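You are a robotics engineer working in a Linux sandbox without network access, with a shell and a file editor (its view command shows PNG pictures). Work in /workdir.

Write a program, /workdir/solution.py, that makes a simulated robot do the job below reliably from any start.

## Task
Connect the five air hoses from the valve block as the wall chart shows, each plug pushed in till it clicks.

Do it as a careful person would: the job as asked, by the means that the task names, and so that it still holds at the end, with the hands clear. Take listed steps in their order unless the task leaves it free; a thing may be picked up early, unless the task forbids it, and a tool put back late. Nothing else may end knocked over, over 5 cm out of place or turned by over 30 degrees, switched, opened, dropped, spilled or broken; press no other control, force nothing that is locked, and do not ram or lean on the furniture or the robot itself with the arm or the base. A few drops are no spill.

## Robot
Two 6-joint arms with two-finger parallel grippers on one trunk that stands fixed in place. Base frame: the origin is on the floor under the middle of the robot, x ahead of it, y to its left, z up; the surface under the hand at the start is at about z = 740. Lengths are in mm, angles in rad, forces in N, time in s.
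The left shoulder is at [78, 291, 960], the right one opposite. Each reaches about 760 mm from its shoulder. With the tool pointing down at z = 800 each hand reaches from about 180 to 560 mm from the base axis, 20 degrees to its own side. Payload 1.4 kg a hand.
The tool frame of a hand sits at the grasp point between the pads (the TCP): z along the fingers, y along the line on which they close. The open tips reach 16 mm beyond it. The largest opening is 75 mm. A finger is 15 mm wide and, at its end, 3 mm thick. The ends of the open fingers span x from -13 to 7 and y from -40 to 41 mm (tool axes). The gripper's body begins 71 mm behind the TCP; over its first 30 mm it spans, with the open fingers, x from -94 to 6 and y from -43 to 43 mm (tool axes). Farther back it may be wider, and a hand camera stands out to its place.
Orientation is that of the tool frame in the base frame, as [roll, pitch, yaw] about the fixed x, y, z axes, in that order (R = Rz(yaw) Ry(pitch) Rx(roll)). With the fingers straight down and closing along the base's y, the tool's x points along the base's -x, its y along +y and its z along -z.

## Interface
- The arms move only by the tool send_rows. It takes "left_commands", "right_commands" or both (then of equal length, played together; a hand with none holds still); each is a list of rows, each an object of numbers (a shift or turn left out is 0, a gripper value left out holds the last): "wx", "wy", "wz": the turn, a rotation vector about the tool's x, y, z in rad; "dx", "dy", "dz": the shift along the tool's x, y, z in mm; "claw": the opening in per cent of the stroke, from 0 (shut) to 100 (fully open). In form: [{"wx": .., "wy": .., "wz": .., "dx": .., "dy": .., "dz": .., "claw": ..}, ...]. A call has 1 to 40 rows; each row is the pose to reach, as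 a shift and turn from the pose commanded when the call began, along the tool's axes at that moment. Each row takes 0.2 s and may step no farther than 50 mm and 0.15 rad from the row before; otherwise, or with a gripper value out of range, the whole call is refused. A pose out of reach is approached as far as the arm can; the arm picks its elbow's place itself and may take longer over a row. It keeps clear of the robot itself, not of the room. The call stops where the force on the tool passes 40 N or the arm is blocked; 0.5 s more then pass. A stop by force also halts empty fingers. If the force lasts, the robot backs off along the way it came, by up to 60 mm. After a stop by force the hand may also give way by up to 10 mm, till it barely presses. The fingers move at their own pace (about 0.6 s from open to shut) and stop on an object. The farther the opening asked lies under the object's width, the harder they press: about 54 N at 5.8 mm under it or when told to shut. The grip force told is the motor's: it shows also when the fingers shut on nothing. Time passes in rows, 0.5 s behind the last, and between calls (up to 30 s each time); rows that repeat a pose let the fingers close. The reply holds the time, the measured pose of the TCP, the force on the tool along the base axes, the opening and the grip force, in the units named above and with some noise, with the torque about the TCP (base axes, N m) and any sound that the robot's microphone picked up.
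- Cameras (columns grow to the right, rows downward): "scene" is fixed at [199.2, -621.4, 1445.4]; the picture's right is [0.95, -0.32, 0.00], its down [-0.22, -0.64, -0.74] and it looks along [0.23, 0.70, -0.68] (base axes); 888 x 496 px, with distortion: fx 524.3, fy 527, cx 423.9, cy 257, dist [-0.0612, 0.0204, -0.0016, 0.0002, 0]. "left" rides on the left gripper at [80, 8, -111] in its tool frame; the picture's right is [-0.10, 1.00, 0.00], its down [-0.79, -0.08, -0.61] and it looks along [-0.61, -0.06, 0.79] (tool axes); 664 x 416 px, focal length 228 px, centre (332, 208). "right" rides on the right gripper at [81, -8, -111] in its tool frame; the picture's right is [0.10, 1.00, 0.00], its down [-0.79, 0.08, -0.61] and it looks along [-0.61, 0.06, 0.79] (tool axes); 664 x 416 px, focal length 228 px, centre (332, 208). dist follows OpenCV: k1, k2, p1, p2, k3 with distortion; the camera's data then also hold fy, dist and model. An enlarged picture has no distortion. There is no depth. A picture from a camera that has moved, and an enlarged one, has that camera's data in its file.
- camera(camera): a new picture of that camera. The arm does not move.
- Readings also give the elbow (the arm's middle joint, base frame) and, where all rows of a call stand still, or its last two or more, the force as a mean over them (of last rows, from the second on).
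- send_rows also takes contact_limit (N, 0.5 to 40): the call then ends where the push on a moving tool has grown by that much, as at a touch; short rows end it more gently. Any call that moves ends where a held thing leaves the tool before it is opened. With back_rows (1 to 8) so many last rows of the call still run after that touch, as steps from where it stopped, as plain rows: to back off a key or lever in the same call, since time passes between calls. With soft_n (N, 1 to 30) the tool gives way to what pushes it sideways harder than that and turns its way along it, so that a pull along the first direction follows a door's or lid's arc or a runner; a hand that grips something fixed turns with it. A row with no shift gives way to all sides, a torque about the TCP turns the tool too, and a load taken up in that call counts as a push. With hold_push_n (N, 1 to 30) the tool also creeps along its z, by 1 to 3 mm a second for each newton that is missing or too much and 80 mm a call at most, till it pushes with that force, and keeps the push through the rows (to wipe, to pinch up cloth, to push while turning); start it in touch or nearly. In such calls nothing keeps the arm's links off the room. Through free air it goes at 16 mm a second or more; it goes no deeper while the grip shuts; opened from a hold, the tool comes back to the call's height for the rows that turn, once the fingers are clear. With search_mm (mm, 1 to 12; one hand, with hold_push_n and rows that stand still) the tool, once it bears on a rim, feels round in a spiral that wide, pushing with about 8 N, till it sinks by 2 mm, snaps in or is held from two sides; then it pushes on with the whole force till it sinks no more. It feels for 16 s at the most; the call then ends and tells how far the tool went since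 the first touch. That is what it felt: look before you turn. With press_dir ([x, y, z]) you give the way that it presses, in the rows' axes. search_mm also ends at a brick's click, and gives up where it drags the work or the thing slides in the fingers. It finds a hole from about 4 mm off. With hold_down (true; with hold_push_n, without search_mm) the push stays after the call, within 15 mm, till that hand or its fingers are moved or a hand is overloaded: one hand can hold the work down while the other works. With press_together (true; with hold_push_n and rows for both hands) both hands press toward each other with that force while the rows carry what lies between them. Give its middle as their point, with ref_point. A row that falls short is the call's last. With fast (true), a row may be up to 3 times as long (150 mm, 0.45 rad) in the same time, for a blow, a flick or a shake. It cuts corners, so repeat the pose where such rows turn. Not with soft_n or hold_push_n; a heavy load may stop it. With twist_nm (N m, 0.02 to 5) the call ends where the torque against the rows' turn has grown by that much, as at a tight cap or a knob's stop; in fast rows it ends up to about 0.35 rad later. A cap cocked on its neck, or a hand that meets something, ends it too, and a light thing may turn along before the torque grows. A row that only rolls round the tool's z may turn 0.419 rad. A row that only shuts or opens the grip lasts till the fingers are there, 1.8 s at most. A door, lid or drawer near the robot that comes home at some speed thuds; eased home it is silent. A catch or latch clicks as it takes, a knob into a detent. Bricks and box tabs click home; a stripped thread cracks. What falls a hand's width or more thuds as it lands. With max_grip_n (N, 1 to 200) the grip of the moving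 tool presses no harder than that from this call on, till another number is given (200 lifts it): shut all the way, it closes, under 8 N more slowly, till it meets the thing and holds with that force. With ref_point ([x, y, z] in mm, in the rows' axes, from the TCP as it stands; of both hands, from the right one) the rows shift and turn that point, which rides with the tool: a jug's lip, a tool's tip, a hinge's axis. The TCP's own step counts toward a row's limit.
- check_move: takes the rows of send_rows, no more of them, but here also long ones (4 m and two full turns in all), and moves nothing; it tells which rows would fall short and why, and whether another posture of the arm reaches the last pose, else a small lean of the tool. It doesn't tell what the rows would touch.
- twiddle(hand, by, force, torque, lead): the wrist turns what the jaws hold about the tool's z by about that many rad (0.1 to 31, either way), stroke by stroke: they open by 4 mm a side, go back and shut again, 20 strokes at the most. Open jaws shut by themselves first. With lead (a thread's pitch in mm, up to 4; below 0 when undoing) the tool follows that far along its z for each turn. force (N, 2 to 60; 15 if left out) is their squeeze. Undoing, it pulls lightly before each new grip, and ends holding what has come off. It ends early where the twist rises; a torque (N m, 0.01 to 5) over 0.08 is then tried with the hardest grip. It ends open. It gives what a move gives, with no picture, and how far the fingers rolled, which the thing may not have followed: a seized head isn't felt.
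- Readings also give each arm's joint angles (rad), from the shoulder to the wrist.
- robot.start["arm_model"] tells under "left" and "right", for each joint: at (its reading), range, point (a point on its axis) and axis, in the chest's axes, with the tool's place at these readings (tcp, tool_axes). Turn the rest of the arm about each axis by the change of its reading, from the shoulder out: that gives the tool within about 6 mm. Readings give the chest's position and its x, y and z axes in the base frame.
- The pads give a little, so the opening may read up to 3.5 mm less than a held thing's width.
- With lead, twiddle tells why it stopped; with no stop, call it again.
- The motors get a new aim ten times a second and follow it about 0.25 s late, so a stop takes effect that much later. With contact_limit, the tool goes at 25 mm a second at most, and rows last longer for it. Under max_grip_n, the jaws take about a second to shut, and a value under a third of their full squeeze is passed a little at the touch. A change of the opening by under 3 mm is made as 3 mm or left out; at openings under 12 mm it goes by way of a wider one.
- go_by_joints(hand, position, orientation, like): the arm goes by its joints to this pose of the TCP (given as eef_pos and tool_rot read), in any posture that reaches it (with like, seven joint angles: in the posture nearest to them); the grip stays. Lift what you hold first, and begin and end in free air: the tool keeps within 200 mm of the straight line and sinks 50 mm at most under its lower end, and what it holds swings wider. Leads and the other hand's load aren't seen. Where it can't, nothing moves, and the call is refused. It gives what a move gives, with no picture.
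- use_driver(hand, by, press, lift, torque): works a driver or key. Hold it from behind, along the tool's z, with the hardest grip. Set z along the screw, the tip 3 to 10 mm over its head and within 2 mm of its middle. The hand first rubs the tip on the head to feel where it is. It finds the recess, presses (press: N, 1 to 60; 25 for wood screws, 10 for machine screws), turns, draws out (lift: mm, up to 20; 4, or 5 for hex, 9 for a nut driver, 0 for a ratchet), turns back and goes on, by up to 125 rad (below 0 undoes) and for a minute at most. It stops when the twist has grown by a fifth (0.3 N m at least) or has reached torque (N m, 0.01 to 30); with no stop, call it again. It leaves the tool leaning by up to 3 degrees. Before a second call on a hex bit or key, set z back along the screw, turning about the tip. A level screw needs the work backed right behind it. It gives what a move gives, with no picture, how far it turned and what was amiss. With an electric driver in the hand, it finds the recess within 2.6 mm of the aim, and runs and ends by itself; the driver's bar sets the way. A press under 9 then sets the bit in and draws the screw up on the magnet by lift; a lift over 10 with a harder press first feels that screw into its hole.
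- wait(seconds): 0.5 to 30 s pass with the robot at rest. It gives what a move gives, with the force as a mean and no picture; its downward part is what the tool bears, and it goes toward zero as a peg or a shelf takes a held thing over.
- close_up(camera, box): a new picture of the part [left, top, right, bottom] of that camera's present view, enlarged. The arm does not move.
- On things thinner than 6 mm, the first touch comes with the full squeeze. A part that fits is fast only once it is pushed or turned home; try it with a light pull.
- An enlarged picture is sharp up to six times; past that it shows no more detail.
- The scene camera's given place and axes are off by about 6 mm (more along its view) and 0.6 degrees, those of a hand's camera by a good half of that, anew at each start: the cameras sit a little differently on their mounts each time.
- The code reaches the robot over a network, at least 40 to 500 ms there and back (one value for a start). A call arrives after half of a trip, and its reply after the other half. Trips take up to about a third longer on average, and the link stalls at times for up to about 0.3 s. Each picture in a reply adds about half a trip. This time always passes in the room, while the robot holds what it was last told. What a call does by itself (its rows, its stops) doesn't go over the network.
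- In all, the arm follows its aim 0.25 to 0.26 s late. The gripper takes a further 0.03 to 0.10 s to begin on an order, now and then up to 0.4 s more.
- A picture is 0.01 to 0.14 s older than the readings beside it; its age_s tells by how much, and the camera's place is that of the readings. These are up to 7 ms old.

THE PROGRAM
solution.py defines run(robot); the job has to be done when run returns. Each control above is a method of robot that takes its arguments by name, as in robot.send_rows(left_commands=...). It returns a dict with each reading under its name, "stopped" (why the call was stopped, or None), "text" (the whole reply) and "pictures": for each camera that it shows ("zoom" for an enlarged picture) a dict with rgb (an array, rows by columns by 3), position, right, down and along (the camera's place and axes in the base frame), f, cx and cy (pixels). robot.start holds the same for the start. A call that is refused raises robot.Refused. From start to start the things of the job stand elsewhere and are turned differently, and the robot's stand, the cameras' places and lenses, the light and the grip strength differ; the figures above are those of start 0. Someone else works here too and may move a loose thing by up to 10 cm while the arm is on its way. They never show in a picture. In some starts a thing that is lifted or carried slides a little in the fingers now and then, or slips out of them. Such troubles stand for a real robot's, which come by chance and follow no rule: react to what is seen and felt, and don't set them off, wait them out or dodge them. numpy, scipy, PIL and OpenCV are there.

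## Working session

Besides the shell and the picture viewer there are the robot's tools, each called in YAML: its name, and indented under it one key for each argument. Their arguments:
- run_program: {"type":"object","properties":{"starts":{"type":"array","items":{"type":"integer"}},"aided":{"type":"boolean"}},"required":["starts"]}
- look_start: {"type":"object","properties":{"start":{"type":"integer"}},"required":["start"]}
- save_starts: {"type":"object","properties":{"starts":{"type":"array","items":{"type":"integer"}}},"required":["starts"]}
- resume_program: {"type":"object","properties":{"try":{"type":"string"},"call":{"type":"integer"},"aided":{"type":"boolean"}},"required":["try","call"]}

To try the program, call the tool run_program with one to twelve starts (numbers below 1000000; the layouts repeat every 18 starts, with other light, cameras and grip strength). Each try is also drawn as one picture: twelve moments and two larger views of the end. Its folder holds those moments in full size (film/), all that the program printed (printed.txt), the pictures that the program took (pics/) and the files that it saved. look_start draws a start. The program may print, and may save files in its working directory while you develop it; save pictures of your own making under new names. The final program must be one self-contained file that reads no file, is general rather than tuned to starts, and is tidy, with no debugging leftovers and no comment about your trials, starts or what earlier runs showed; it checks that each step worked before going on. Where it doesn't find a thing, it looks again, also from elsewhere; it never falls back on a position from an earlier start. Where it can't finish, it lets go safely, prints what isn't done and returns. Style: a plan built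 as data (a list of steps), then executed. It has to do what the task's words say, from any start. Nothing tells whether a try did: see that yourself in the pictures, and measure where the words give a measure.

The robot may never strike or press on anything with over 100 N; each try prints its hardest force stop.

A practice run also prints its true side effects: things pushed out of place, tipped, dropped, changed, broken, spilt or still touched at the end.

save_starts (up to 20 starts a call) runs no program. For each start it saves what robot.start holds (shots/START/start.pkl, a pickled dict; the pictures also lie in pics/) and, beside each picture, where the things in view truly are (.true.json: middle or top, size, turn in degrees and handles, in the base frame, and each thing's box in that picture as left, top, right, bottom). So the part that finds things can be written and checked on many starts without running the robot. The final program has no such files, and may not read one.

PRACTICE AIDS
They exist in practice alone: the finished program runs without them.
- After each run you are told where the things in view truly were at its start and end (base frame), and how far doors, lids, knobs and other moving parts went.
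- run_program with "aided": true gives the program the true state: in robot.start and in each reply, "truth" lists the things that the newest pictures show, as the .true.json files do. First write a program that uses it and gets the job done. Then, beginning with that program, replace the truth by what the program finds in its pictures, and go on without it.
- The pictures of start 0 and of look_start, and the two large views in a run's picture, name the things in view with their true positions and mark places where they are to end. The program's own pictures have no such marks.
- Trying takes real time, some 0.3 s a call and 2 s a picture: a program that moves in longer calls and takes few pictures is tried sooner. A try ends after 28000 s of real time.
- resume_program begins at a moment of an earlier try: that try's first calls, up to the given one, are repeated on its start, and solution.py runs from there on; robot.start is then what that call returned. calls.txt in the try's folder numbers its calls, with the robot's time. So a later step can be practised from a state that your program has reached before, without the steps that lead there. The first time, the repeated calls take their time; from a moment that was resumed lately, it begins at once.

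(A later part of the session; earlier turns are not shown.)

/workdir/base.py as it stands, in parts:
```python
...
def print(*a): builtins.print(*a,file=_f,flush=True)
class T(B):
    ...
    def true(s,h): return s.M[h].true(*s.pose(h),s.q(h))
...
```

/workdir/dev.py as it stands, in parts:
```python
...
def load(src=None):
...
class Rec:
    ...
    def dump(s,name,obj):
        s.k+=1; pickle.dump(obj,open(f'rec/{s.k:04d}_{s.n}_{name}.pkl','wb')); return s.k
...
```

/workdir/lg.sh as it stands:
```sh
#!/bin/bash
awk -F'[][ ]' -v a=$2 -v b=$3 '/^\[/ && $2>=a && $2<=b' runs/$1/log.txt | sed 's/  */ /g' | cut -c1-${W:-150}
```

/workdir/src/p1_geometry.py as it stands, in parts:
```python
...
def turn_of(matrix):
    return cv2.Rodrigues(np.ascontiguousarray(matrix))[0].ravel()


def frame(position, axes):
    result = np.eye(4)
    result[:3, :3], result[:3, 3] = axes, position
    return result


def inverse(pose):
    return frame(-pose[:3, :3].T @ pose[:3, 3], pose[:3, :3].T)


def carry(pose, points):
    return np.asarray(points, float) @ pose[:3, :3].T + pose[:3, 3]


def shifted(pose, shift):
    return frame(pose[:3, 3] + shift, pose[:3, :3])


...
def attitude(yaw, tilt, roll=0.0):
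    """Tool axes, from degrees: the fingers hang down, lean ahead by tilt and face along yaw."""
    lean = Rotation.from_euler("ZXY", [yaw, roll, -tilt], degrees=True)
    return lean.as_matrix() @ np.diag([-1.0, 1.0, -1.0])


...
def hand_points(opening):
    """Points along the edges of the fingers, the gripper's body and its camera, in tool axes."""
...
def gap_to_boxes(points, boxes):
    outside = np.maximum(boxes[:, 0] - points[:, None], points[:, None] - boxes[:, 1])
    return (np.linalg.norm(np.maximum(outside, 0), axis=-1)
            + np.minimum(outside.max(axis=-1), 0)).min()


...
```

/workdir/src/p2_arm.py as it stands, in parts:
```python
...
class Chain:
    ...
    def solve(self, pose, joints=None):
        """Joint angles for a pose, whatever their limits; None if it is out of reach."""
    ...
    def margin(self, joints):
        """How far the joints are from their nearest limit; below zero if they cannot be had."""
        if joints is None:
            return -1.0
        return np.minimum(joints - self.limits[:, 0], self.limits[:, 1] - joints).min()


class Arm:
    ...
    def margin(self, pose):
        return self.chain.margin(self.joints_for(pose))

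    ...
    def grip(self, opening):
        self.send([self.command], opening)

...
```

```bash
cd /workdir && ls runs/022_start9 runs/022_start9/film; python - <<'EOF'
import pickle,numpy as np
np.set_printoptions(precision=3,suppress=True,linewidth=200)
s=pickle.load(open('shots/0/start.pkl','rb'))
for h in('left','right'):
    m=s['arm_model'][h]
    for k,v in m.items(): print(h,k,np.array(v).tolist())
print(s['text'][:1500])
EOF
df -h /workdir | tail -1; du -sh runs
```

```text
runs/022_start9:
calls.txt
film
film.png
log.txt
pics
printed.txt
rec
solution.py
src.py

runs/022_start9/film:
00_0s.png
01_22s.png
02_48s.png
03_69s.png
04_93s.png
05_112s.png
06_140s.png
07_172s.png
08_216s.png
09_256s.png
10_322s.png
11_358s.png
left at [0.44122, 0.10018, 0.0, 1.64567, 1.4022, 1.57429, 0.43668]
left range [[-2.58309, 3.01942], [-1.53589, 2.05949], [0.0, 0.0], [0.03491, 3.05433], [-1.53589, 1.53589], [0.03491, 3.10669], [-2.05949, 2.05949]]
left point [[60.0, 300.0, -40.9], [78.1, 291.4, 0.0], [78.1, 291.4, 0.0], [101.9, 280.2, 262.7], [329.6, 172.7, 279.1], [364.9, 156.1, 204.9], [329.0, 173.1, 169.8]]
left axis [[0.0, 0.0, -1.0], [0.427, 0.9043, 0.0], [0.0, 0.0, 0.0], [0.427, 0.9043, 0.0], [0.427, 0.9043, 0.0], [0.9042, -0.427, -0.0064], [0.0043, -0.0058, 1.0]]
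left slides [False, False, False, False, False, False, False]
left tcp [284.4, 174.1, 39.0]
left tool_axes [[-1.0, 0.0044, 0.0044], [0.0044, 1.0, 0.0058], [-0.0043, 0.0058, -1.0]]
right at [0.76219, 0.28728, 0.0, 1.41878, 1.43396, 1.56504, 0.75765]
right range [[-2.58309, 3.01942], [-1.53589, 2.05949], [0.0, 0.0], [0.03491, 3.05433], [-1.53589, 1.53589], [0.03491, 3.10669], [-2.05949, 2.05949]]
right point [[60.0, -300.0, -40.9], [74.4, -286.2, 0.0], [74.4, -286.2, 0.0], [128.5, -234.5, 253.2], [310.0, -61.3, 279.6], [338.7, -34.0, 205.7], [310.0, -61.1, 170.3]]
right axis [[0.0, 0.0, 1.0], [-0.6905, 0.7233, 0.0], [0.0, 0.0, 0.0], [-0.6905, 0.7233, 0.0], [-0.6905, 0.7233, 0.0], [-0.7233, -0.6905, -0.0016], [-0.0028, 0.0052, -1.0]]
right slides [False, False, False, False, False, False, False]
right tcp [265.6, -60.6, 39.4]
right tool_axes [[-1.0, -0.0045, 0.0027], [-0.0045, 1.0, 0.0052], [-0.0028, 0.0052, -1.0]]
t: 0.0
left_eef_pos: [284.2, 174.1, 999.0]
left_tool_rot: [3.137, -0.005, 3.138]
left_wrist_force: [0.4, 0.2, -0.5]
left_wrist_torque: [0.05, -0.03, 0.01]
left_width: 75.0
left_grasp_force: 0.1
left_joint angles: [0.442, 0.099, 0.0, 1.646, 1.401, 1.574, 0.436]
left_elbow: [102.0, 279.9, 1222.9]
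right_eef_pos: [265.6, -60.6, 999.4]
right_tool_rot: [3.136, -0.003, -3.136]
right_wrist_force: [0.6, -0.5, -0.3]
right_wrist_torque: [-0.02, 0.0, 0.0]
right_width: 75.0
right_grasp_force: 0.1
right_joint angles: [0.763, 0.288, 0.0, 1.419, 1.435, 1.566, 0.757]
right_elbow: [128.9, -234.2, 1213.1]
chest position: [-0.1, 0.2, 960.0]
chest axes: [[1.0, 0.0004, 0.0], [-0.0004, 1.0, 0.0], [0.0, 0.0, 1.0]]
/dev/vda        252G  3.8G   78G   5% /
2.2G	runs
```

View /workdir/runs/022_start8/film.png

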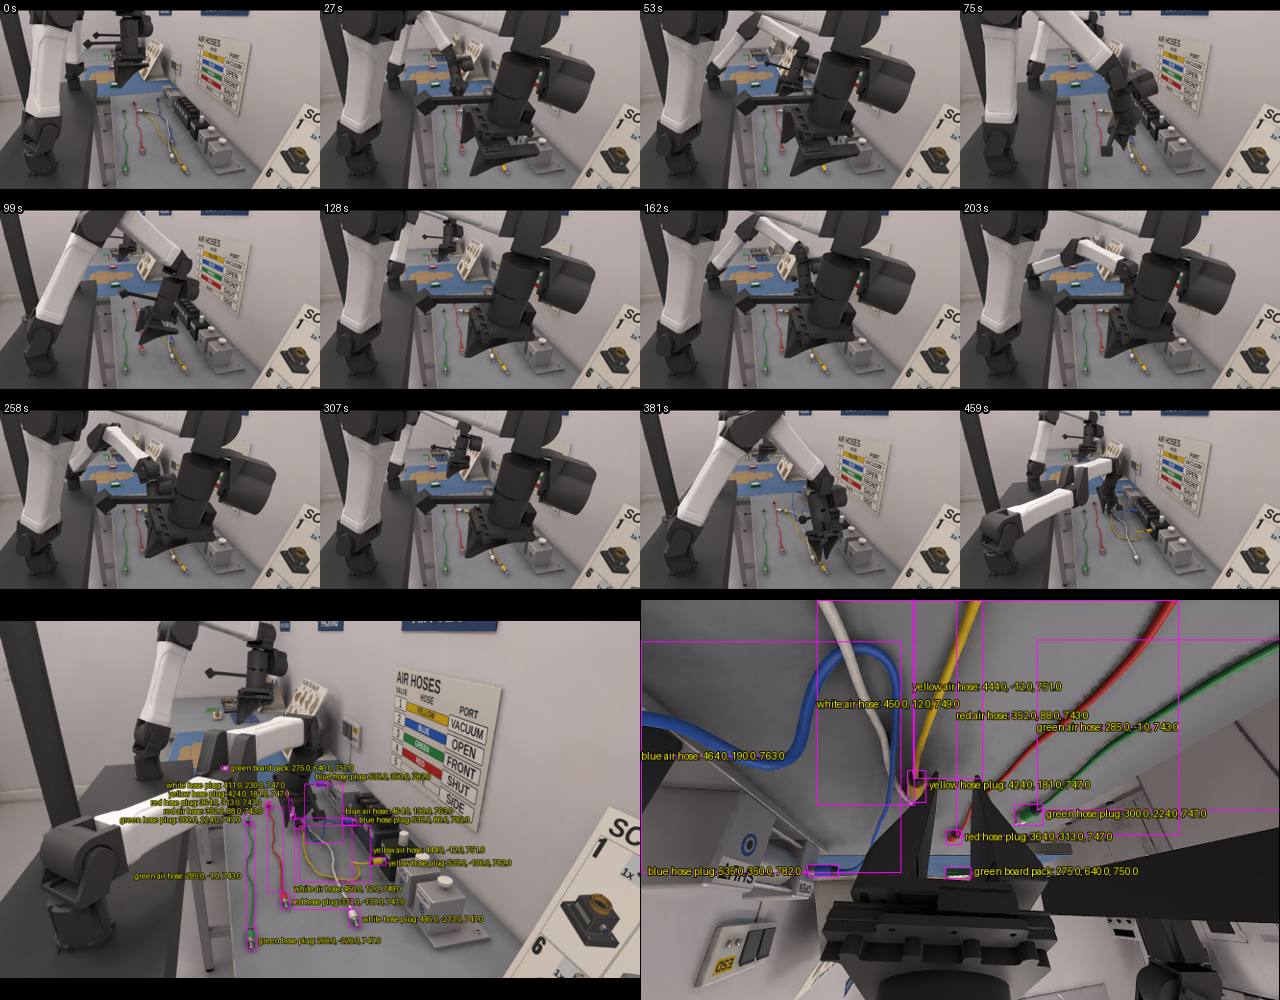

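```bash
cd /workdir && ./lg.sh 022_start8 105 121 | head -40; ./lg.sh 022_start8 259 282 | awk '!s[$0]++' | head -60; cat sv.py
```

```text
[105 128] fit 26 white [-69.75 58.07 6.68] [ 0.06 -1. 0.04] q 0.00 off [-2.75 -4.93 0.03]
[106 128] fit 27 white [-71.85 -19.52 6.57] [-0.14 -0.99 -0.04] q 0.31 off [-7.85 -6.02 -0.08]
[107 128] fit 28 white [-64.99 39.03 6.21] [ 0.22 -0.98 -0.02] q 0.36 off [-6.99 13.53 -0.44]
[107 128] TAKE left white [-65. 39. 7.] yaw -77 (15, 0, 0, False)
[108 157] l 13 [-63.71 45.26 49.89] lead [ 4. 2. 9. -9. -5. -4.] w 22.1 F [1.8, -1.6, 1.3]
[109 157] fit 29 white [-60.69 43.09 5.94] [ 0.17 -0.98 -0.07] q 0.28 off [ 4.3 4.06 -0.71]
[109 157] ! take_up Setback the white plug is no longer where it was 
[109 157] ! connect Setback the white plug is no longer where it was 
[110 160] l 1 [-65.45 44.73 47.54] lead [ 1. 0. 2. -3. -5. -2.] w 25.0 F [0.5, -0.7, 0.4]
[111 162] l 5 [-70.48 47.12 74.54] lead [ 3. -6. -11. 10. -2. 0.] w 25.0 F [1.6, -0.6, -1.2]
[112 165] l 13 [-238.63 389.16 226.86] lead [-2. -0. 1. 0. 2. -0.] w 25.0 F [-3.7, -3.3, -1.9]
[112 165] STEP blue 3 attempt 1
[113 165] table 30
[114 165] table 31
[115 165] fit 32 white [-69.9 61.08 6.52] [ 0.05 -1. 0.03] q 0.00 off [-1.4 -3.42 -0.13]
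[116 165] fit 33 white [-69.29 51.67 6.34] [ 0.12 -0.99 0. ] q 0.00 off [-6.79 8.17 -0.31]
[117 165] fit 34 white [-76.97 -41.52 7.83] [-0.06 -1. -0. ] q 0.35 off [-14.47 -28.02 1.18]
[118 165] fit 35 white [-65.34 41.02 6.34] [ 0.23 -0.97 -0.01] q 0.37 off [-5.84 -0.98 -0.31]
[118 165] TAKE left white [-65. 41. 7.] yaw -77 (0, 0, 0, False)
[119 176] l 13 [-65.11 42.59 47.91] lead [ 4. 4. 1. -4. 2. -7.] w 22.1 F [-7.5, 4.3, 0.2]
[120 176] fit 36 white [-59.51 40.38 6.06] [ 0.19 -0.98 -0.03] q 0.25 off [ 5.82 -0.63 -0.59]
[120 176] ! take_up Setback the white plug is no longer where it was 
[120 176] ! connect Setback the white plug is no longer where it was 
[121 179] l 1 [-65.21 42.32 46.79] lead [ 4. 4. -3. 0. 5. -1.] w 25.0 F [-2.0, 1.4, 1.3]
[259 418] table 93
[260 418] fit 94 yellow [-138.98 114.34 7.22] [-0.07 1. -0.04] q 0.53 off [-1.48 9.34 0.57]
[260 418] TAKE right yellow [-139. 114. 7.] yaw 94 (30, 0, 0, False)
[261 425] r 19 [-137.76 103.09 47.2 ] lead [ 1. 7. -11. 3. -8. -10.] w 21.0 F [4.7, 4.4, -0.5]
[262 425] fit 95 yellow [-135.73 114.87 7.49] [-0.09 1. 0.01] q 0.54 off [3.25 0.53 0.84]
[263 427] r 2 [-135.25 107.88 34.78] lead [-1. 4. 3. -6. -7. -5.] w 21.0 F [-5.2, -5.8, 0.3]
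[264 428] r 1 [-134.83 106.45 29.24] lead [-2. -3. 1. 4. -5. -2.] w 21.0 F [3.4, 3.3, 2.6]
[265 429] r 1 [-134.94 106.16 30.05] lead [-2. -4. -3. 10. -4. 1.] w 21.0 F [2.4, 2.7, -0.8]
[266 430] r 1 [-136.74 106.56 34.39] lead [-4. -3. 6. -3. -2. -2.] w 21.0 F [4.3, 4.6, -1.0]
[266 430] settle [-1.81 0.76 1.69] [-0.07 0.28 0.09]
[267 432] r 8 [-129.05 109.44 29.13] lead [ -0. 16. 20. -10. -5. -2.] w 21.0 F [0.6, 1.6, 3.5]
[268 434] r 7 [-129.09 110.35 27.75] lead [ 4. 40. 16. 7. -2. -0.] w 21.0 F [-7.3, -8.9, 6.2]
[268 434] settle [ 5.83 4.55 13.05] [ 1.72 -1.27 -0.04]
[269 434] fit 96 yellow [-126.5 112.31 9.46] [0.16 0.99 0. ] q 0.24 off [ 9.23 -2.56 -0.03]
[269 434] ! take_up Setback the yellow plug is no longer where it was 
[269 434] ! connect Setback the yellow plug is no longer where it was 
[270 437] r 1 [-125.74 112.38 27.51] lead [ 3. 39. 14. 27. -11. 2.] w 24.1 F [-2.3, -2.8, 5.5]
[271 440] r 8 [-129.58 111.01 53.36] lead [ 2. -12. -0. 4. 3. 1.] w 23.9 F [-1.4, -0.7, -1.0]
[272 444] r 19 [-238.75 -485.89 225.86] lead [ 0. 17. -16. 6. 3. -4.] w 23.9 F [-3.9, 3.9, -2.4]
[272 444] STEP yellow 2 attempt 1
[273 444] table 97
[274 444] table 98
[275 444] fit 99 yellow [-123.01 119.5 7.49] [-0.11 0.99 -0.08] q 0.60 off [-2.01 5.5 0.84]
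[275 444] TAKE right yellow [-123. 120. 7.] yaw 96 (30, 0, 0, False)
[276 451] r 19 [-122.16 105. 37.81] lead [ 4. -15. -2. -6. -7. -10.] w 21.0 F [-8.9, -10.2, -0.2]
[277 451] fit 100 yellow [-112.45 123.74 14.45] [-0.15 0.99 0.02] q 0.47 off [10.56 4.24 7.8 ]
[278 453] r 2 [-108.69 123.73 57.71] lead [ -2. 42. -58. 47. -7. -9.] w 21.0 F [-9.0, -10.4, 0.5]
[279 455] r 3 [-106.21 123.31 53.8 ] lead [-2. 38. 8. 37. 5. 0.] w 21.0 F [-4.7, -5.3, 4.6]
[280 456] reply send_rows ['stopped in row 2 (right hand): the force on the tool passed its limit at 40 N (the readings are from after the stop); the 
[280 456] ! send_batch Setback the right arm stopped in row 2 (right hand): the force on the tool passed its limit at 40 N (the readings are from afte
[280 456] ! settle Setback the right arm stopped in row 2 (right hand): the force on the tool passed its limit at 40 N (the readings are from after th
[280 456] ! take_up Setback the right arm stopped in row 2 (right hand): the force on the tool passed its limit at 40 N (the readings are from after t
[280 456] ! connect Setback the right arm stopped in row 2 (right hand): the force on the tool passed its limit at 40 N (the readings are from after t
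[281 457] r 1 [-118.9 110.08 31.23] lead [ 2. -0. 17. -10. 1. -1.] w 23.9 F [-7.1, -8.2, -0.3]
[282 459] reply send_rows ['stopped in row 5 (right hand): the force on the tool passed its limit at 40 N (the readings are from after the stop); the 
[282 459] ! send_batch Setback the right arm stopped in row 5 (right hand): the force on the tool passed its limit at 40 N (the readings are from afte
[282 459] ! put_down Setback the right arm stopped in row 5 (right hand): the force on the tool passed its limit at 40 N (the readings are from after 
[282 459] ! park Setback the right arm has no clear way to the place 
[282 459] STEP yellow 2 attempt 2
[282 459] ! connect Setback the right arm has no clear way to the place 
[282 459] STEP yellow 2 attempt 3
[282 459] STEP yellow 2 attempt 4
[282 459] STEP yellow 2 attempt 5
[282 459] STEP white 6 attempt 0
[282 459] STEP white 6 attempt 1
[282 459] STEP white 6 attempt 2
[282 459] STEP white 6 attempt 3
[282 459] STEP white 6 attempt 4
[282 459] STEP white 6 attempt 5
[282 459] STEP white 8 attempt 0
[282 459] STEP white 8 attempt 1
[282 459] STEP white 8 attempt 2
[282 459] STEP white 8 attempt 3
[282 459] STEP white 8 attempt 4
[282 459] STEP white 8 attempt 5
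[282 459] STEP red 5 attempt 0
[282 459] STEP red 5 attempt 1
[282 459] STEP red 5 attempt 2
[282 459] STEP red 5 attempt 3
[282 459] STEP red 5 attempt 4
from dev import *
S=load()
ims=[]
for arg in sys.argv[1:]:
    if 'start' in arg: run=arg; continue
    lo,_,hi=arg.partition('-')
    for i in range(int(lo),int(hi or lo)+1):
        f=glob.glob(f'runs/{run}/rec/{i:04d}_*')[0]; o=pickle.load(open(f,'rb'))
        if 'fit_plug' in f: im=drawplug(o[0][0],o[2],240,20 if len(o[0])>3 else 34)
        elif 'table' in f: im=np.ascontiguousarray(o.rgb[::-1,::-1]).astype(np.uint8)
        else: continue
        cv2.putText(im,str(i),(2,30),0,.5,(255,255,0)); ims.append(im)
big=[i for i in ims if i.shape[1]>300]; sm=[i for i in ims if i.shape[1]<=300]
if big: mont('v/t.png',big,2)
if sm: mont('v/a.png',sm,min(6,len(sm)))
```

```bash
cd /workdir && ./lg.sh 022_start0 264 276 | head -30; ./lg.sh 022_start0 441 472 | awk '!s[$0]++' | grep -v STEP| head -70; python sv.py 022_start8 27-29 34-36 022_start0 $(grep -E "^\[(230|232) " runs/022_start0/log.txt | grep " fit " | awk '{print $4}'); cat src/p4_plugs.py
```

```text
[264 479] table 88
[265 479] fit 89 yellow [-134.72 345.14 7.18] [ 0.11 0.99 -0.1 ] q 0.56 off [-0.22 0.14 0.53]
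[266 479] fit 90 yellow [-172.18 -77.47 6.96] [-0.07 -0.99 -0.13] q 0.51 off [-0.18 -6.97 0.31]
[266 479] TAKE left yellow [-135. 345. 7.] yaw 84 (30, 0, 0, False)
[267 489] reply send_rows ['stopped in row 20 (left hand): the force on the tool passed its limit at 40 N (the readings are from after the stop); the 
[267 489] ! send_batch Setback the left arm stopped in row 20 (left hand): the force on the tool passed its limit at 40 N (the readings are from after
[267 489] ! take_up Setback the left arm stopped in row 20 (left hand): the force on the tool passed its limit at 40 N (the readings are from after th
[267 489] ! connect Setback the left arm stopped in row 20 (left hand): the force on the tool passed its limit at 40 N (the readings are from after th
[268 491] l 1 [-130.39 337.47 17.53] lead [ 1. 1. -2. 5. 1. 2.] w 23.9 F [0.5, 0.4, 0.3]
[269 492] l 4 [-136.97 336.32 46.19] lead [-3. -8. -8. 7. -0. -6.] w 23.9 F [-0.2, 0.1, -1.1]
[270 497] l 20 [-148.7 400.26 218.34] lead [-4. 4. -5. 7. -3. -4.] w 23.9 F [-5.3, -3.0, -2.2]
[271 498] jump left [-3. 4. -5. 7. -3. -4.]
[271 498] STEP yellow 2 attempt 1
[272 498] table 91
[273 498] table 92
[274 498] fit 93 yellow [-135.36 345.11 7.45] [ 0.1 0.99 -0.1 ] q 0.57 off [-0.86 0.11 0.8 ]
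[275 498] fit 94 yellow [-172.4 -77.71 6.96] [-0.06 -0.99 -0.13] q 0.51 off [-0.4 -7.21 0.31]
[275 498] TAKE left yellow [-135. 345. 7.] yaw 84 (30, 0, 0, False)
[276 507] l 20 [-134.66 337.86 48.84] lead [ 6. 5. 5. -2. 2. 5.] w 21.0 F [0.6, -0.4, 3.5]
[441 814] fit 153 green [-267.43 -228.94 6.62] [ 0.33 -0.94 -0.04] q 0.46 off [ 2.07 -5.44 -0.03]
[441 814] TAKE right green [-267. -229. 7.] yaw -71 (-30, -13, 0, False)
[442 822] reply send_rows ["right hand out of reach, approached as far as the arm can: row 20 (row 20: the arm would meet the robot's body; short by 1
[442 822] r 24 [-257.71 -236.35 128.53] lead [ 3. 333. 86. -417. -10. -3.] w 19.0 F [2.0, -1.4, -0.7]
[443 822] fit 154 green [-261.86 -236.92 7.68] [ 0.32 -0.95 -0.02] q 0.35 off [ 5.58 -7.98 1.03]
[444 824] reply send_rows ["right hand out of reach, approached as far as the arm can: row 1 (row 1: the arm would meet the robot's body; short by 7.0
[444 824] r 3 [-259.47 -237.06 127. ] lead [ -39. 445. 110. -498. -5. -46.] w 19.0 F [2.7, -0.3, -0.3]
[445 825] r 1 [-256.55 -242.86 127.26] lead [ -42. 445. 110. -499. -1. -49.] w 19.0 F [0.3, 1.9, -1.0]
[446 826] r 3 [-253.83 -243.08 150.23] lead [ -39. 377. 149. -478. 2. -43.] w 19.0 F [-1.0, 1.1, -1.5]
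[447 827] r 1 [-250.27 -242.18 155.89] lead [ -44. 366. 156. -466. 5. -49.] w 19.0 F [0.3, -1.3, -2.0]
[447 827] settle [ 2.58 1.58 120.77] [ 0.05 -0.77 -0.34]
[448 832] reply send_rows ["right hand out of reach, approached as far as the arm can: row 18 (row 18: the arm would meet the robot's body; short by 5
[448 832] r 20 [-257.05 -245.07 120.47] lead [ -37. 510. 106. -557. 5. -44.] w 19.0 F [0.1, -0.5, 0.7]
[449 833] r 1 [-257.15 -245.07 120.47] lead [ -35. 510. 106. -557. 5. -44.] w 19.0 F [1.0, 0.4, 1.2]
[449 833] settle [ -1.11 -0.22 102.96] [-0.05 -0.94 -0.34]
[450 833] fit 155 green [-261.84 -237.72 9.6 ] [ 0.31 -0.95 -0.05] q 0.43 off [ 0.02 -0.8 -0.08]
[451 835] r 1 [-256.95 -245.47 120.47] lead [ -33. 509. 107. -558. 4. -42.] w 33.0 F [0.0, 1.4, 0.5]
[452 836] r 2 [-255.79 -244.75 135.95] lead [ -34. 457. 136. -540. 2. -38.] w 33.0 F [0.0, -0.4, -2.1]
[453 837] r 1 [-254.83 -245.16 137.35] lead [ -33. 458. 143. -548. -1. -34.] w 33.0 F [0.7, -0.1, -1.4]
[454 838] r 3 [-250.09 -244.18 164.65] lead [ -37. 386. 191. -527. -2. -41.] w 33.0 F [0.5, -1.7, -1.3]
[455 840] r 1 [-244.16 -244.4 170.92] lead [ -37. 366. 202. -513. -4. -43.] w 33.0 F [1.5, -1.6, -0.5]
[455 840] settle [ 8.73 0.24 133.88] [-0.21 -0.9 -0.09]
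[456 841] r 1 [-244.15 -244.2 170.91] lead [ -39. 365. 203. -514. -4. -45.] w 18.1 F [-0.2, -0.7, -0.6]
[457 846] r 21 [-256.82 -245.3 123.6 ] lead [ -42. 514. 110. -562. -2. -50.] w 18.1 F [1.4, 1.4, 2.3]
[458 847] r 1 [-257.89 -246.53 122.74] lead [ -35. 509. 107. -561. -0. -36.] w 18.1 F [-3.8, 0.2, -0.5]
[458 847] settle [ -2.54 -0.4 103.32] [ 0.17 -0.9 -0.14]
[459 847] fit 156 green [-261.91 -237.96 11.77] [ 0.32 -0.95 0.03] q 0.42 off [-0.07 -0.24 0.17]
[460 849] r 1 [-257.6 -246.75 122.86] lead [ -33. 511. 106. -561. 0. -37.] w 33.0 F [-1.4, 0.3, 0.3]
[461 850] r 2 [-255.04 -244.99 138.81] lead [ -30. 450. 141. -541. 2. -37.] w 33.0 F [-0.2, -0.8, -0.9]
[462 852] r 1 [-255.74 -244.43 139.61] lead [ -32. 455. 142. -545. 3. -39.] w 33.0 F [1.9, -2.1, -0.6]
[463 853] r 3 [-251.1 -244.24 165.83] lead [ -34. 383. 188. -518. 3. -38.] w 33.0 F [-1.2, 0.7, -1.0]
[464 854] r 1 [-245.66 -243.95 172.69] lead [ -37. 365. 201. -508. 3. -37.] w 33.0 F [-1.2, -0.9, -0.5]
[464 854] settle [ 7.24 0.85 133.48] [ 0.06 -1.16 0.28]
[465 855] r 1 [-246.15 -243.83 172.69] lead [ -39. 368. 199. -509. 1. -44.] w 18.1 F [-0.4, -0.1, -1.3]
[466 860] r 21 [-255.84 -245.45 125.77] lead [ -41. 504. 115. -560. 1. -47.] w 18.1 F [0.8, 0.6, 1.2]
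[467 861] r 1 [-255.84 -245.35 125.87] lead [ -43. 505. 115. -560. 1. -47.] w 18.1 F [0.3, 0.7, 1.8]
[467 861] settle [ -1.75 0.52 104.27] [-0.11 -0.89 -0.22]
[468 861] fit 157 green [-261.23 -237.94 13.74] [ 0.32 -0.95 -0.04] q 0.42 off [ 0.67 0.02 -0.03]
[469 864] r 1 [-255.74 -245.77 125.75] lead [ -39. 503. 115. -560. 2. -43.] w 0.0 F [0.8, 1.1, 0.2]
[470 865] r 4 [-238.38 -238.54 173.22] lead [ -31. 344. 208. -504. -3. -39.] w 0.0 F [0.6, 0.5, -1.0]
[470 865] ! see_held Setback the fingers do not hold the green plug, or not alone 
[470 865] ! take_up Setback the fingers do not hold the green plug, or not alone 
[470 865] ! connect Setback the fingers do not hold the green plug, or not alone 
[471 866] r 1 [-238.3 -238.14 173.65] lead [ -33. 348. 208. -503. -2. -40.] w 23.9 F [-0.4, 0.7, -0.9]
[472 870] reply send_rows ['right hand out of reach, approached as far as the arm can: row 11 (row 11: joint 4 at its end (1 is at the shoulder); shor
[472 870] r 18 [-235.35 -233.48 253.95] lead [ -25. 36. 179. -181. -1. -30.] w 23.9 F [0.1, -0.6, -0.4]
[472 870] ! park Setback the right arm has no clear way to the place 
[472 870] ! connect Setback the right arm has no clear way to the place 
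[472 870] ! inspect Setback the right arm has no clear way to the place 
[472 870] END cpu 138


# ---------------------------------------------------------------- seeing the plugs

@dataclass
class Plug:
    """A plug's pose: the middle of its coloured sleeve, and the way its nose points."""

    colour: str
    middle: np.ndarray
    direction: np.ndarray
    quality: float = 0.0

    def at(self, station):
        return self.middle + np.multiply.outer(station - SLEEVE_MIDDLE, self.direction)

    def moved(self, pose):
        return Plug(self.colour, carry(pose, self.middle), pose[:3, :3] @ self.direction,
                    self.quality)

    def hull(self):
        return self.at(np.linspace(0, PLUG_LENGTH, 6))

    @property
    def yaw(self):
        return np.degrees(np.arctan2(self.direction[1], self.direction[0]))


DARK, TINTED, PLAIN, SEAM = range(4)


def plug_outline():
    """Edge points as rows of station, radius, angle from the eye's side, the way out across the
    edge (along the axis, or 0 for sideways), and what lies inside it."""
    def sides(first, last, radius, count, kind):
        return [(station, radius, side * 1.52, 0, kind)
                for side in (-1, 1) for station in np.linspace(first, last, count)]

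    def arc(station, radius, count, kind, way=1):
        return [(station, radius, angle, way, kind) for angle in np.linspace(-1.15, 1.15, count)]

    return np.array(sides(1.0, 5.0, COLLAR_RADIUS, 5, DARK)
                    + arc(0.6, COLLAR_RADIUS - 0.1, 12, DARK, -1)
                    + arc(COLLAR_END, COLLAR_RADIUS, 16, SEAM)
                    + sides(7.4, SLEEVE_END - 1, PLUG_RADIUS, 9, TINTED)
                    + arc(SLEEVE_END - 0.3, PLUG_RADIUS, 16, TINTED)
                    + sides(SLEEVE_END + 1, SHOULDER_END - 1, PLUG_RADIUS, 2, PLAIN)
                    + arc(SHOULDER_END - 0.6, PLUG_RADIUS - 0.05, 10, PLAIN)
                    + sides(PLUG_LENGTH - 5, PLUG_LENGTH - 1, NOSE_RADIUS, 3, PLAIN)
                    + arc(PLUG_LENGTH - 0.7, NOSE_RADIUS - 0.1, 6, PLAIN)).T


OUTLINE = plug_outline()


def outline_points(eye, middles, directions):
    """For many poses of a plug, its edge points and the way out across each edge."""
    station, radius, angle, way, _ = OUTLINE[:, None, :, None]
    middles, directions = middles[:, None], directions[:, None]
    sideways = unit(np.cross(directions, eye - middles))
    from_behind = (directions * (eye - middles)).sum(axis=-1, keepdims=True) < 0
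    facing = np.cross(sideways, directions) * np.where(from_behind & (way < 0), -1, 1)
    outward = np.cos(angle) * facing + np.sin(angle) * sideways
    points = middles + (station - SLEEVE_MIDDLE) * directions + radius * outward
    forward = np.cross(np.cos(angle) * sideways - np.sin(angle) * facing, points - eye)
    return points, np.where(way == 0, outward, way * unit(forward))


def tint(rgb, colour):
    """How strongly each pixel leans to the colour, in steps of a just clear difference."""
    if colour == "white":
        return np.log(rgb.min(axis=-1) + 10) / 0.15
    angle = np.radians(HUES[colour] - np.array([0, 120, 240], np.float32))
    return np.arcsinh(rgb @ np.cos(angle) / 40) * 2.5


def edge_fit(view, colour, blur):
    """A function that tells, for many poses, how far the picture bears out each edge point."""
    light = np.log(view.rgb + 10)
    plain = 1 - sum(colour_shares(view.rgb).values())
    signed = blurred(np.dstack([-light.max(axis=-1) / 0.3, tint(view.rgb, colour), plain]), blur)
    detail = (blurred(light, blur) - blurred(light, 3 * blur)) / 0.1
    kind = OUTLINE[4].astype(int)
    if colour == "white":
        kind[(kind == TINTED) & (OUTLINE[3] > 0)] = PLAIN
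    on_nose = OUTLINE[0] > SHOULDER_END

    def responses(poses):
        middles, directions = poses[:, :3], poses[:, 3:]
        points, across = outline_points(view.eye, middles, directions)
        across = across * ((points - view.eye) @ view.camera[:3, 2:3]) * 1.3 * blur / view.focal
        inner, outer = view.sample(points - across, signed), view.sample(points + across, signed)
        change = view.sample(points - across, detail) - view.sample(points + across, detail)
        step = inner - outer
        strength = np.choose(kind, [step[..., 0], step[..., 1], np.linalg.norm(change, axis=-1),
                                    step[..., 0] - step[..., 1]])
        strength = strength / (1 + np.abs(strength)) * np.where(kind == PLAIN, inner[..., 2], 1)
        shoulders = (middles + (SHOULDER_END - SLEEVE_MIDDLE) * directions - view.eye)[:, None]
        rays = points[:, on_nose] - view.eye
        shares = (shoulders @ directions[..., None]) / (rays @ directions[..., None] + 1e-9)
        passing = np.linalg.norm(shares * rays - shoulders, axis=-1)
        strength[:, on_nose] *= (passing > PLUG_RADIUS) | (shares[..., 0] > 1)
        return strength

    return responses


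@dataclass(frozen=True)
class Leeway:
    """How far a plug may be from a guess, in mm and rad: how widely it is sought in the guess's
    plane, and by how much it is likely to rise or tip out of that plane, to lie nearer or farther
    than guessed, and to have turned."""

    reach: float
    swing: float
    rise: float = 2.0
    tip: float = 0.05
    depth: float = 50.0
    turn: float = np.inf


def fit_plug(view, guess, leeway, normal=Z, half_gap=np.inf):
    """The pose of a plug that suits the picture best, near the plane through the guess that has
    this normal. Edges that lie over half_gap beside its axis count as hidden."""
    def swung(middles, direction, angles, pivot):
        turned = np.cos(angles) * direction + np.sin(angles) * np.cross(normal, direction)
        return np.hstack([middles + (SLEEVE_MIDDLE - pivot) * (turned - direction), unit(turned)])

    def evolve(poses, stages):
        for softness, responses in stages:
            for _ in range(5):
                shifts, directions = poses[:, :3] - guess.middle, poses[:, 3:]
                strays = np.c_[shifts @ normal / leeway.rise, directions @ normal / leeway.tip,
                               shifts @ sight / leeway.depth, directions @ aside / leeway.turn]
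                scores = responses(poses)[:, in_view].mean(axis=1)
                scores -= 0.012 * np.log1p(strays ** 2).sum(axis=1)
                best = poses[np.argsort(-scores)[:20]]
                first, second, third = best[random.integers(20, size=(3, 200))]
                jitter = random.normal(0, softness, (200, 6)) * np.repeat([1.0, 0.07], 3)
                jitter[:, :3] += random.normal(0, 4 * softness, (200, 1)) * sight
                poses = first + random.uniform(0, 0.8, (200, 1)) * (second - third + jitter)
                poses = np.vstack([best, np.hstack([poses[:, :3], unit(poses[:, 3:])])])
            angles = np.linspace(-0.3, 0.3, 61)[:, None]
            poses = np.vstack([poses, swung(best[0, :3], best[0, 3:], angles, COLLAR_END)])
        plug = Plug(guess.colour, best[0, :3], best[0, 3:])
        plug.quality = scores.max() * looks_like_plug(view, plug)
        return plug

    random = np.random.default_rng(0)
    sight, aside = unit(guess.middle - view.eye), np.cross(normal, guess.direction)
    in_view = np.abs(OUTLINE[1] * np.sin(OUTLINE[2])) < half_gap
    count = 1500 if leeway.swing < 1 else 4000
    shifts = random.normal(0, leeway.reach / 2, (count, 2)) @ [guess.direction, aside]
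    angles = random.uniform(-leeway.swing, leeway.swing, (count, 1))
    seeds = swung(guess.middle + shifts, guess.direction, angles, SLEEVE_MIDDLE)
    pixels_per_mm = view.focal / ((guess.middle - view.eye) @ view.camera[:3, 2])
    stages = [(softness, edge_fit(view, guess.colour, max(softness * pixels_per_mm, 0.9)))
              for softness in (1.3, 0.7, 0.35, 0.2)]
    return max(evolve(seeds, stages), evolve(seeds, stages[2:]), key=lambda plug: plug.quality)


def looks_like_plug(view, plug):
    """Whether a sleeve of the right colour and a dark collar lie where the pose has them."""
    sideways = unit(np.cross(plug.direction, view.eye - plug.middle))
    outward = unit(np.cross(sideways, plug.direction) + np.outer((-1, 0, 1), sideways))[:, None]
    sleeve = view.sample(plug.at(np.arange(COLLAR_END, SLEEVE_END)) + PLUG_RADIUS * outward)
    collar = view.sample(plug.at(np.arange(1.0, COLLAR_END - 1)) + COLLAR_RADIUS * outward)
    shares = {colour: share.mean() for colour, share in colour_shares(sleeve).items()}
    if plug.colour in shares:
        return shares[plug.colour] > max(0.1, 0.4 * sum(shares.values()))
    contrast = np.percentile(sleeve.max(axis=-1), 75) / (np.median(collar.max(axis=-1)) + 1)
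    return sum(shares.values()) < 0.35 and contrast > 1.6


def table_shares(view, pitch=1.5):
    """A plan of the table: its points, and each colour's share in those that are in view."""
    points = grid(np.array([-190.0, 0.0, PLUG_RADIUS]), Y, X, 560, 183, pitch)
    rgb = view.sample(points)
    sight = points - view.eye
    shown = view.shows(points) & (unit(sight)[..., 2] < -0.45)
    shares = colour_shares(rgb)
    grey = rgb.min(axis=-1)
    filled = np.where(shown, grey, np.median(grey[shown]) if shown.any() else 0)
    table = cv2.medianBlur(filled.astype(np.uint8), 31).astype(np.float32) + 1
    shares["white"] = np.clip((grey / table - 1.08) / 0.15, 0, 1) * (chroma(rgb) < 0.25 * grey)
    return points, {colour: share * shown for colour, share in shares.items()}


def sleeve_spots(points, share):
    """(score, place) for each lone patch of a colour that is about as large as a sleeve."""
    scores = blurred(share, 2.3) - 1.5 * blurred(share, 9.0)
    return [(score, points[round(row), round(column)])
            for score, column, row in peaks(scores, 0.3, 13)]


def find_hole(view, socket, plug, tool):
    """Where the socket's middle shows on the rack's face, seen past the plug in the fingers."""
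    pitch, half, reach = 0.125, 11.0, 7.0
    points = grid(socket, Y, Z, half, half, pitch)
    usable = np.ones_like(view.free)
    offset = tool[:3, 1] * ((plug.middle - tool[:3, 3]) @ tool[:3, 1])
    rounds = np.array([(0, np.cos(angle), np.sin(angle)) for angle in np.arange(0, 6.28, 0.3)])
    hiding = [carry(tool, finger) + offset for finger in gripper_parts(11.0)[:2]]
    hiding += [np.vstack([plug.at(station) + (radius + 0.5) * rounds for station in (0.0, end)])
               for end, radius in ((SHOULDER_END, PLUG_RADIUS), (PLUG_LENGTH, NOSE_RADIUS))]
    for part in hiding:
        cv2.fillConvexPoly(usable, cv2.convexHull(view.project(part).astype(np.int32)), 0)
    mask = (view.sample(points, usable) > 0.99).astype(np.float32)
    rings = ring_shape(grid(0, Y, Z, half + reach, half + reach, pitch)).astype(np.float32)
    scores = cv2.matchTemplate(rings, blueness(view.sample(points)), cv2.TM_CCOEFF_NORMED, mask=mask)
    found = peaks(np.nan_to_num(scores, posinf=0, neginf=0), 0.6, 9)
    if mask.mean() < 0.1 or not found:
        return None
    _, column, row = found[0]
    return socket + (reach - column * pitch) * Y + (reach - row * pitch) * Z
```

View /workdir/v/a.png

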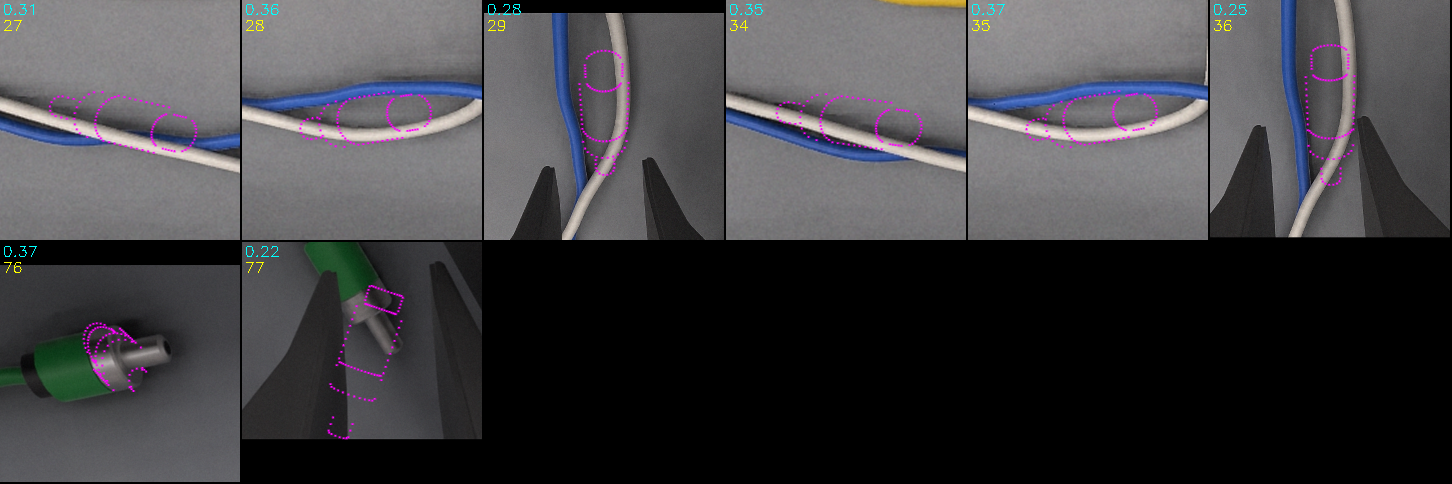

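```bash
cd /workdir && cat harness.py; cat rs.py; cat > probe1.py <<'EOF'
import sys; sys.path.insert(0,'/workdir')
from dev import *
def run(robot):
    S=load(); arm=S.Arm(robot,'left')
    def rows(poses):
        names=("dx","dy","dz","wx","wy","wz")
        return [dict(zip(names,map(float,(*s[:3,3],*S.turn_of(s[:3,:3]))))) for s in (S.inverse(arm.command)@p for p in poses)]
    out=[]
    for att,y in(((90,30,0),100),((90,15,20),200)):
        ps=[S.frame((x,y,757),S.attitude(*att)) for x in [300,*range(250,170,-10)]]
        t=time.time(); r=robot.check_move(left_commands=rows(ps)); print(att,y,time.time()-t,{k:v for k,v in r.items() if k!='pictures'})
EOF
cp probe1.py solution.py
```

```text
import sys; sys.path.insert(0,'/workdir')
from hooks import main
def run(robot): main(robot)
from hooks import *
import re
def resume(S,R,run,call,hand='left'):
    "rebuild an arm as it was after that call"
    st=[s for s in recs(run,'arm') if s['hand']==hand][-1]; a=mkarm(st); a.robot=R; a.take(R.start); lead=np.zeros(6)
    for l in open(f'/workdir/runs/{run}/log.txt'):
        m=re.match(r'\[(\d+) \d+\]\s+'+hand[0]+r' \d+ .*lead \[(.*?)\]',l)
        if m and int(m[1])<=call: lead=np.array(m[2].split(),float)/1000
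    a.command=a.chain.pose(a.joints+lead); return a
```

run_program:
  starts: [0]
  aided: true

```text
start 0: the program ran to its end; ended at 1 s after 2 calls; force stops 0; side effects: none; picture: runs/023_start0/film.png
truly, at the start (base frame, mm): yellow air hose middle [296.0, 182.0, 743.0]; yellow hose plug middle [312.0, 407.0, 747.0], turned 175.0 degrees; yellow hose plug middle [276.0, -43.0, 747.0], turned -5.0 degrees; blue air hose middle [396.0, 11.0, 743.0]; blue hose plug middle [392.0, 236.0, 747.0], turned -179.0 degrees; blue hose plug middle [396.0, -215.0, 747.0], turned 0.0 degrees; green air hose middle [184.0, 46.0, 743.0]; green hose plug middle [179.0, 272.0, 747.0], turned -179.0 degrees; green hose plug middle [184.0, -179.0, 747.0], turned 1.0 degrees; red air hose middle [263.0, 63.0, 743.0]; red hose plug middle [270.0, 288.0, 747.0], turned 178.0 degrees; red hose plug middle [251.0, -162.0, 747.0], turned -3.0 degrees; white air hose middle [351.0, -45.0, 743.0]; white hose plug middle [358.0, 180.0, 747.0], turned 178.0 degrees; white hose plug middle [340.0, -271.0, 747.0], turned -2.0 degrees
truly, at the end (base frame, mm): yellow air hose middle [296.0, 182.0, 743.0]; yellow hose plug middle [312.0, 407.0, 747.0], turned 175.0 degrees; yellow hose plug middle [276.0, -43.0, 747.0], turned -5.0 degrees; blue air hose middle [396.0, 11.0, 743.0]; blue hose plug middle [392.0, 236.0, 747.0], turned -179.0 degrees; blue hose plug middle [396.0, -215.0, 747.0], turned 0.0 degrees; green air hose middle [184.0, 46.0, 743.0]; green hose plug middle [179.0, 272.0, 747.0], turned -179.0 degrees; green hose plug middle [184.0, -179.0, 747.0], turned 1.0 degrees; red air hose middle [263.0, 63.0, 743.0]; red hose plug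 middle [270.0, 288.0, 747.0], turned 178.0 degrees; red hose plug middle [251.0, -162.0, 747.0], turned -3.0 degrees; white air hose middle [351.0, -45.0, 743.0]; white hose plug middle [358.0, 180.0, 747.0], turned 178.0 degrees; white hose plug middle [340.0, -271.0, 747.0], turned -2.0 degrees
7: the arm would meet the robot's body; short by 7.0 mm and 0.0 rad; no clear posture reaches the last pose from here)", 'truth': [{'name': 'yellow air hose', 'centre': [296.0, 182.0, 743.0], 'corners': [[277.0, -21.0, 747.0], [277.0, -21.0, 747.0], [311.0, 385.0, 747.0], [311.0, 385.0, 747.0]], 'top_z': 747.0}, {'name': 'yellow hose plug', 'centre': [312.0, 407.0, 747.0], 'size': [14.0, 14.0, 45.0], 'yaw': 175.0, 'tilt': 90, 'foot_top_z': [739.0, 755.0]}, {'name': 'yellow hose plug', 'centre': [276.0, -43.0, 747.0], 'size': [14.0, 14.0, 45.0], 'yaw': -5.0, 'tilt': 90, 'foot_top_z': [739.0, 755.0]}, {'name': 'blue air hose', 'centre': [396.0, 11.0, 743.0], 'corners': [[392.0, 214.0, 747.0], [396.0, -194.0, 747.0], [396.0, -194.0, 747.0], [392.0, 214.0, 747.0]], 'top_z': 747.0}, {'name': 'blue hose plug', 'centre': [392.0, 236.0, 747.0], 'size': [14.0, 14.0, 45.0], 'yaw': -179.0, 'tilt': 90, 'foot_top_z': [739.0, 755.0]}, {'name': 'blue hose plug', 'centre': [396.0, -215.0, 747.0], 'size': [14.0, 14.0, 45.0], 'yaw': 0.0, 'tilt': 90, 'foot_top_z': [739.0, 755.0]}, {'name': 'green air hose', 'centre': [184.0, 46.0, 743.0], 'corners': [[179.0, 250.0, 747.0], [184.0, -158.0, 747.0], [184.0, -158.0, 747.0], [179.0, 250.0, 747.0]], 'top_z': 747.0}, {'name': 'green hose plug', 'centre': [179.0, 272.0, 747.0], 'size': [14.0, 14.0, 45.0], 'yaw': -179.0, 'tilt': 90, 'foot_top_z': [739.0, 755.0]}, {'name': 'green hose plug', 'centre': [184.0, -179.0, 747.0], 'size': [14.0, 14.0, 45.0], 'yaw':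 1.0, 'tilt': 90, 'foot_top_z': [739.0, 755.0]}, {'name': 'red air hose', 'centre': [263.0, 63.0, 743.0], 'corners': [[252.0, -141.0, 747.0], [252.0, -141.0, 747.0], [270.0, 267.0, 747.0], [270.0, 267.0, 747.0]], 'top_z': 747.0}, {'name': 'red hose plug', 'centre': [270.0, 288.0, 747.0], 'size': [14.0, 14.0, 45.0], 'yaw': 178.0, 'tilt': 90, 'foot_top_z': [739.0, 755.0]}, {'name': 'red hose plug', 'centre': [251.0, -162.0, 747.0], 'size': [14.0, 14.0, 45.0], 'yaw': -3.0, 'tilt': 90, 'foot_top_z': [739.0, 755.0]}, {'name': 'white air hose', 'centre': [351.0, -45.0, 743.0], 'corners': [[341.0, -249.0, 747.0], [341.0, -249.0, 747.0], [357.0, 158.0, 747.0], [357.0, 158.0, 747.0]], 'top_z': 747.0}, {'name': 'white hose plug', 'centre': [358.0, 180.0, 747.0], 'size': [14.0, 14.0, 45.0], 'yaw': 178.0, 'tilt': 90, 'foot_top_z': [739.0, 755.0]}, {'name': 'white hose plug', 'centre': [340.0, -271.0, 747.0], 'size': [14.0, 14.0, 45.0], 'yaw': -2.0, 'tilt': 90, 'foot_top_z': [739.0, 755.0]}]}
```

```bash
cd /workdir && sed "s/'truth'.*//" runs/023_start0/printed.txt | cut -c1-1500; python - <<'EOF'
import json,glob,numpy as np
for s in range(18):
    f=glob.glob(f'/workdir/shots/{s}/pics/*.true.json'); T={}
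    for g in f:
        d=json.load(open(g)); d=d if isinstance(d,list) else d.get('things',d)
        for t in d:
            if 'plug' in t['name']: T[(t['name'][0],round(t['centre'][1]))]=t['centre'][0]
    print(s,sorted([(int(x),k[1],k[0]) for k,x in T.items()])[:4])
EOF
```

```text
(90, 30, 0) 100 0.5820648670196533 {'stopped': None, 'text': 'left hand would fall short: row 1, 2, 3, 4, 5, 6, 7, 8, 9 (row 1: joint 6 at its end (1 is at the shoulder); short by 46.0 mm and 0.314 rad; no clear posture reaches the last pose from here)', 'left hand would fall short': 'row 1, 2, 3, 4, 5, 6, 7, 8, 9 (row 1: joint 6 at its end (1 is at the shoulder); short by 46.0 mm and 0.314 rad; no clear posture reaches the last pose from here)', 
(90, 15, 20) 200 0.46268463134765625 {'stopped': None, 'text': "left hand would fall short: row 7, 8, 9 (row 7: the arm would meet the robot's body; short by 7.0 mm and 0.0 rad; no clear posture reaches the last pose from here)", 'left hand would fall short': "row 7, 8, 9 (row 7: the arm would meet the robot's body; short by 7.0 mm and 0.0 rad; no clear posture reaches the last pose from here)", 
0 [(179, 272, 'g'), (184, -179, 'g'), (251, -162, 'r'), (270, 288, 'r')]
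1 [(231, -175, 'g'), (291, 111, 'r'), (292, 272, 'g'), (303, -340, 'r')]
2 [(210, 189, 'g'), (229, -261, 'g'), (267, -40, 'r'), (303, -246, 'b')]
3 [(271, 89, 'b'), (327, 360, 'g'), (332, -91, 'g'), (373, 151, 'r')]
4 [(240, -369, 'g'), (242, 81, 'g'), (293, -230, 'r'), (300, 203, 'y')]
5 [(239, 181, 'g'), (267, -217, 'r'), (287, 233, 'r'), (333, 341, 'y')]
6 [(226, -120, 'r'), (230, -42, 'g'), (305, 403, 'g'), (330, -196, 'w')]
7 [(186, 182, 'g'), (191, 310, 'r'), (230, -264, 'g'), (235, -129, 'r')]
8 [(266, -226, 'g'), (300, 224, 'g'), (337, -137, 'r'), (363, 313, 'r')]
9 [(275, 116, 'w'), (327, 214, 'g'), (332, -162, 'r'), (352, 287, 'r')]
10 [(306, 147, 'g'), (339, 214, 'r'), (362, -301, 'g'), (381, 344, 'y')]
11 [(220, -224, 'g'), (220, 227, 'g'), (343, -267, 'y'), (343, 183, 'y')]
12 [(218, -364, 'g'), (235, 87, 'g'), (271, 248, 'y'), (303, -183, 'r')]
13 [(220, -252, 'r'), (227, 81, 'g'), (313, 176, 'r'), (321, -360, 'g')]
14 [(231, -82, 'g'), (242, 45, 'w'), (260, -218, 'r'), (304, 363, 'g')]
15 [(273, -82, 'g'), (330, 366, 'g'), (379, -248, 'y'), (399, 203, 'y')]
16 [(189, 38, 'r'), (192, 167, 'g'), (212, -284, 'g'), (278, -404, 'r')]
17 [(184, -218, 'r'), (230, -105, 'g'), (250, 228, 'r'), (279, -318, 'y')]
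```

```bash
cd /workdir && cat > probe2.py <<'EOF'
import sys; sys.path.insert(0,'/workdir')
from dev import *
def run(robot):
    S=load(); rng=np.random.default_rng(0); out=[]
    for hand in('left','right'):
      arm=S.Arm(robot,hand); n=0
      def rows(poses):
        names=("dx","dy","dz","wx","wy","wz")
        return [dict(zip(names,map(float,(*s[:3,3],*S.turn_of(s[:3,:3]))))) for s in (S.inverse(arm.command)@p for p in poses)]
      for op in(20.,):
        arm.grip(op)
        while n<110:
            att=(rng.choice([90,-90,rng.uniform(-180,180)]),rng.choice([30,15,0,-15,-30]),rng.choice([0,0,7,-7,13,-13,20,-20,27,-27,35,-35])); y=arm.side*rng.uniform(-100,400); z=rng.choice([757,757,790,830])
            ps=[S.frame((x,y,z),S.attitude(*att)) for x in np.arange(330,150,-2.)]
            cl=np.array([S.gap_to_boxes(S.carry(p,S.hand_points(op)),S.STAND[None]) for p in ps])
            k=np.argmax(cl<-12) if (cl<-12).any() else len(cl)-1
            ps=ps[max(0,k-34):k+1]; cl=cl[max(0,k-34):k+1]
            if min(arm.chain.margin(arm.chain.solve(p)) for p in (ps[0],ps[-1]))<0.02: continue
            n+=1
            r=robot.check_move(**{hand+'_commands':rows([S.shifted(ps[0],(30,0,60)),*ps])}); out.append((hand,att,y,z,ps,cl,r['text'],op))
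    pickle.dump(out,open('/workdir/probe2.pkl','wb'))
EOF
cp probe2.py solution.py
```

```text
(no output)
```

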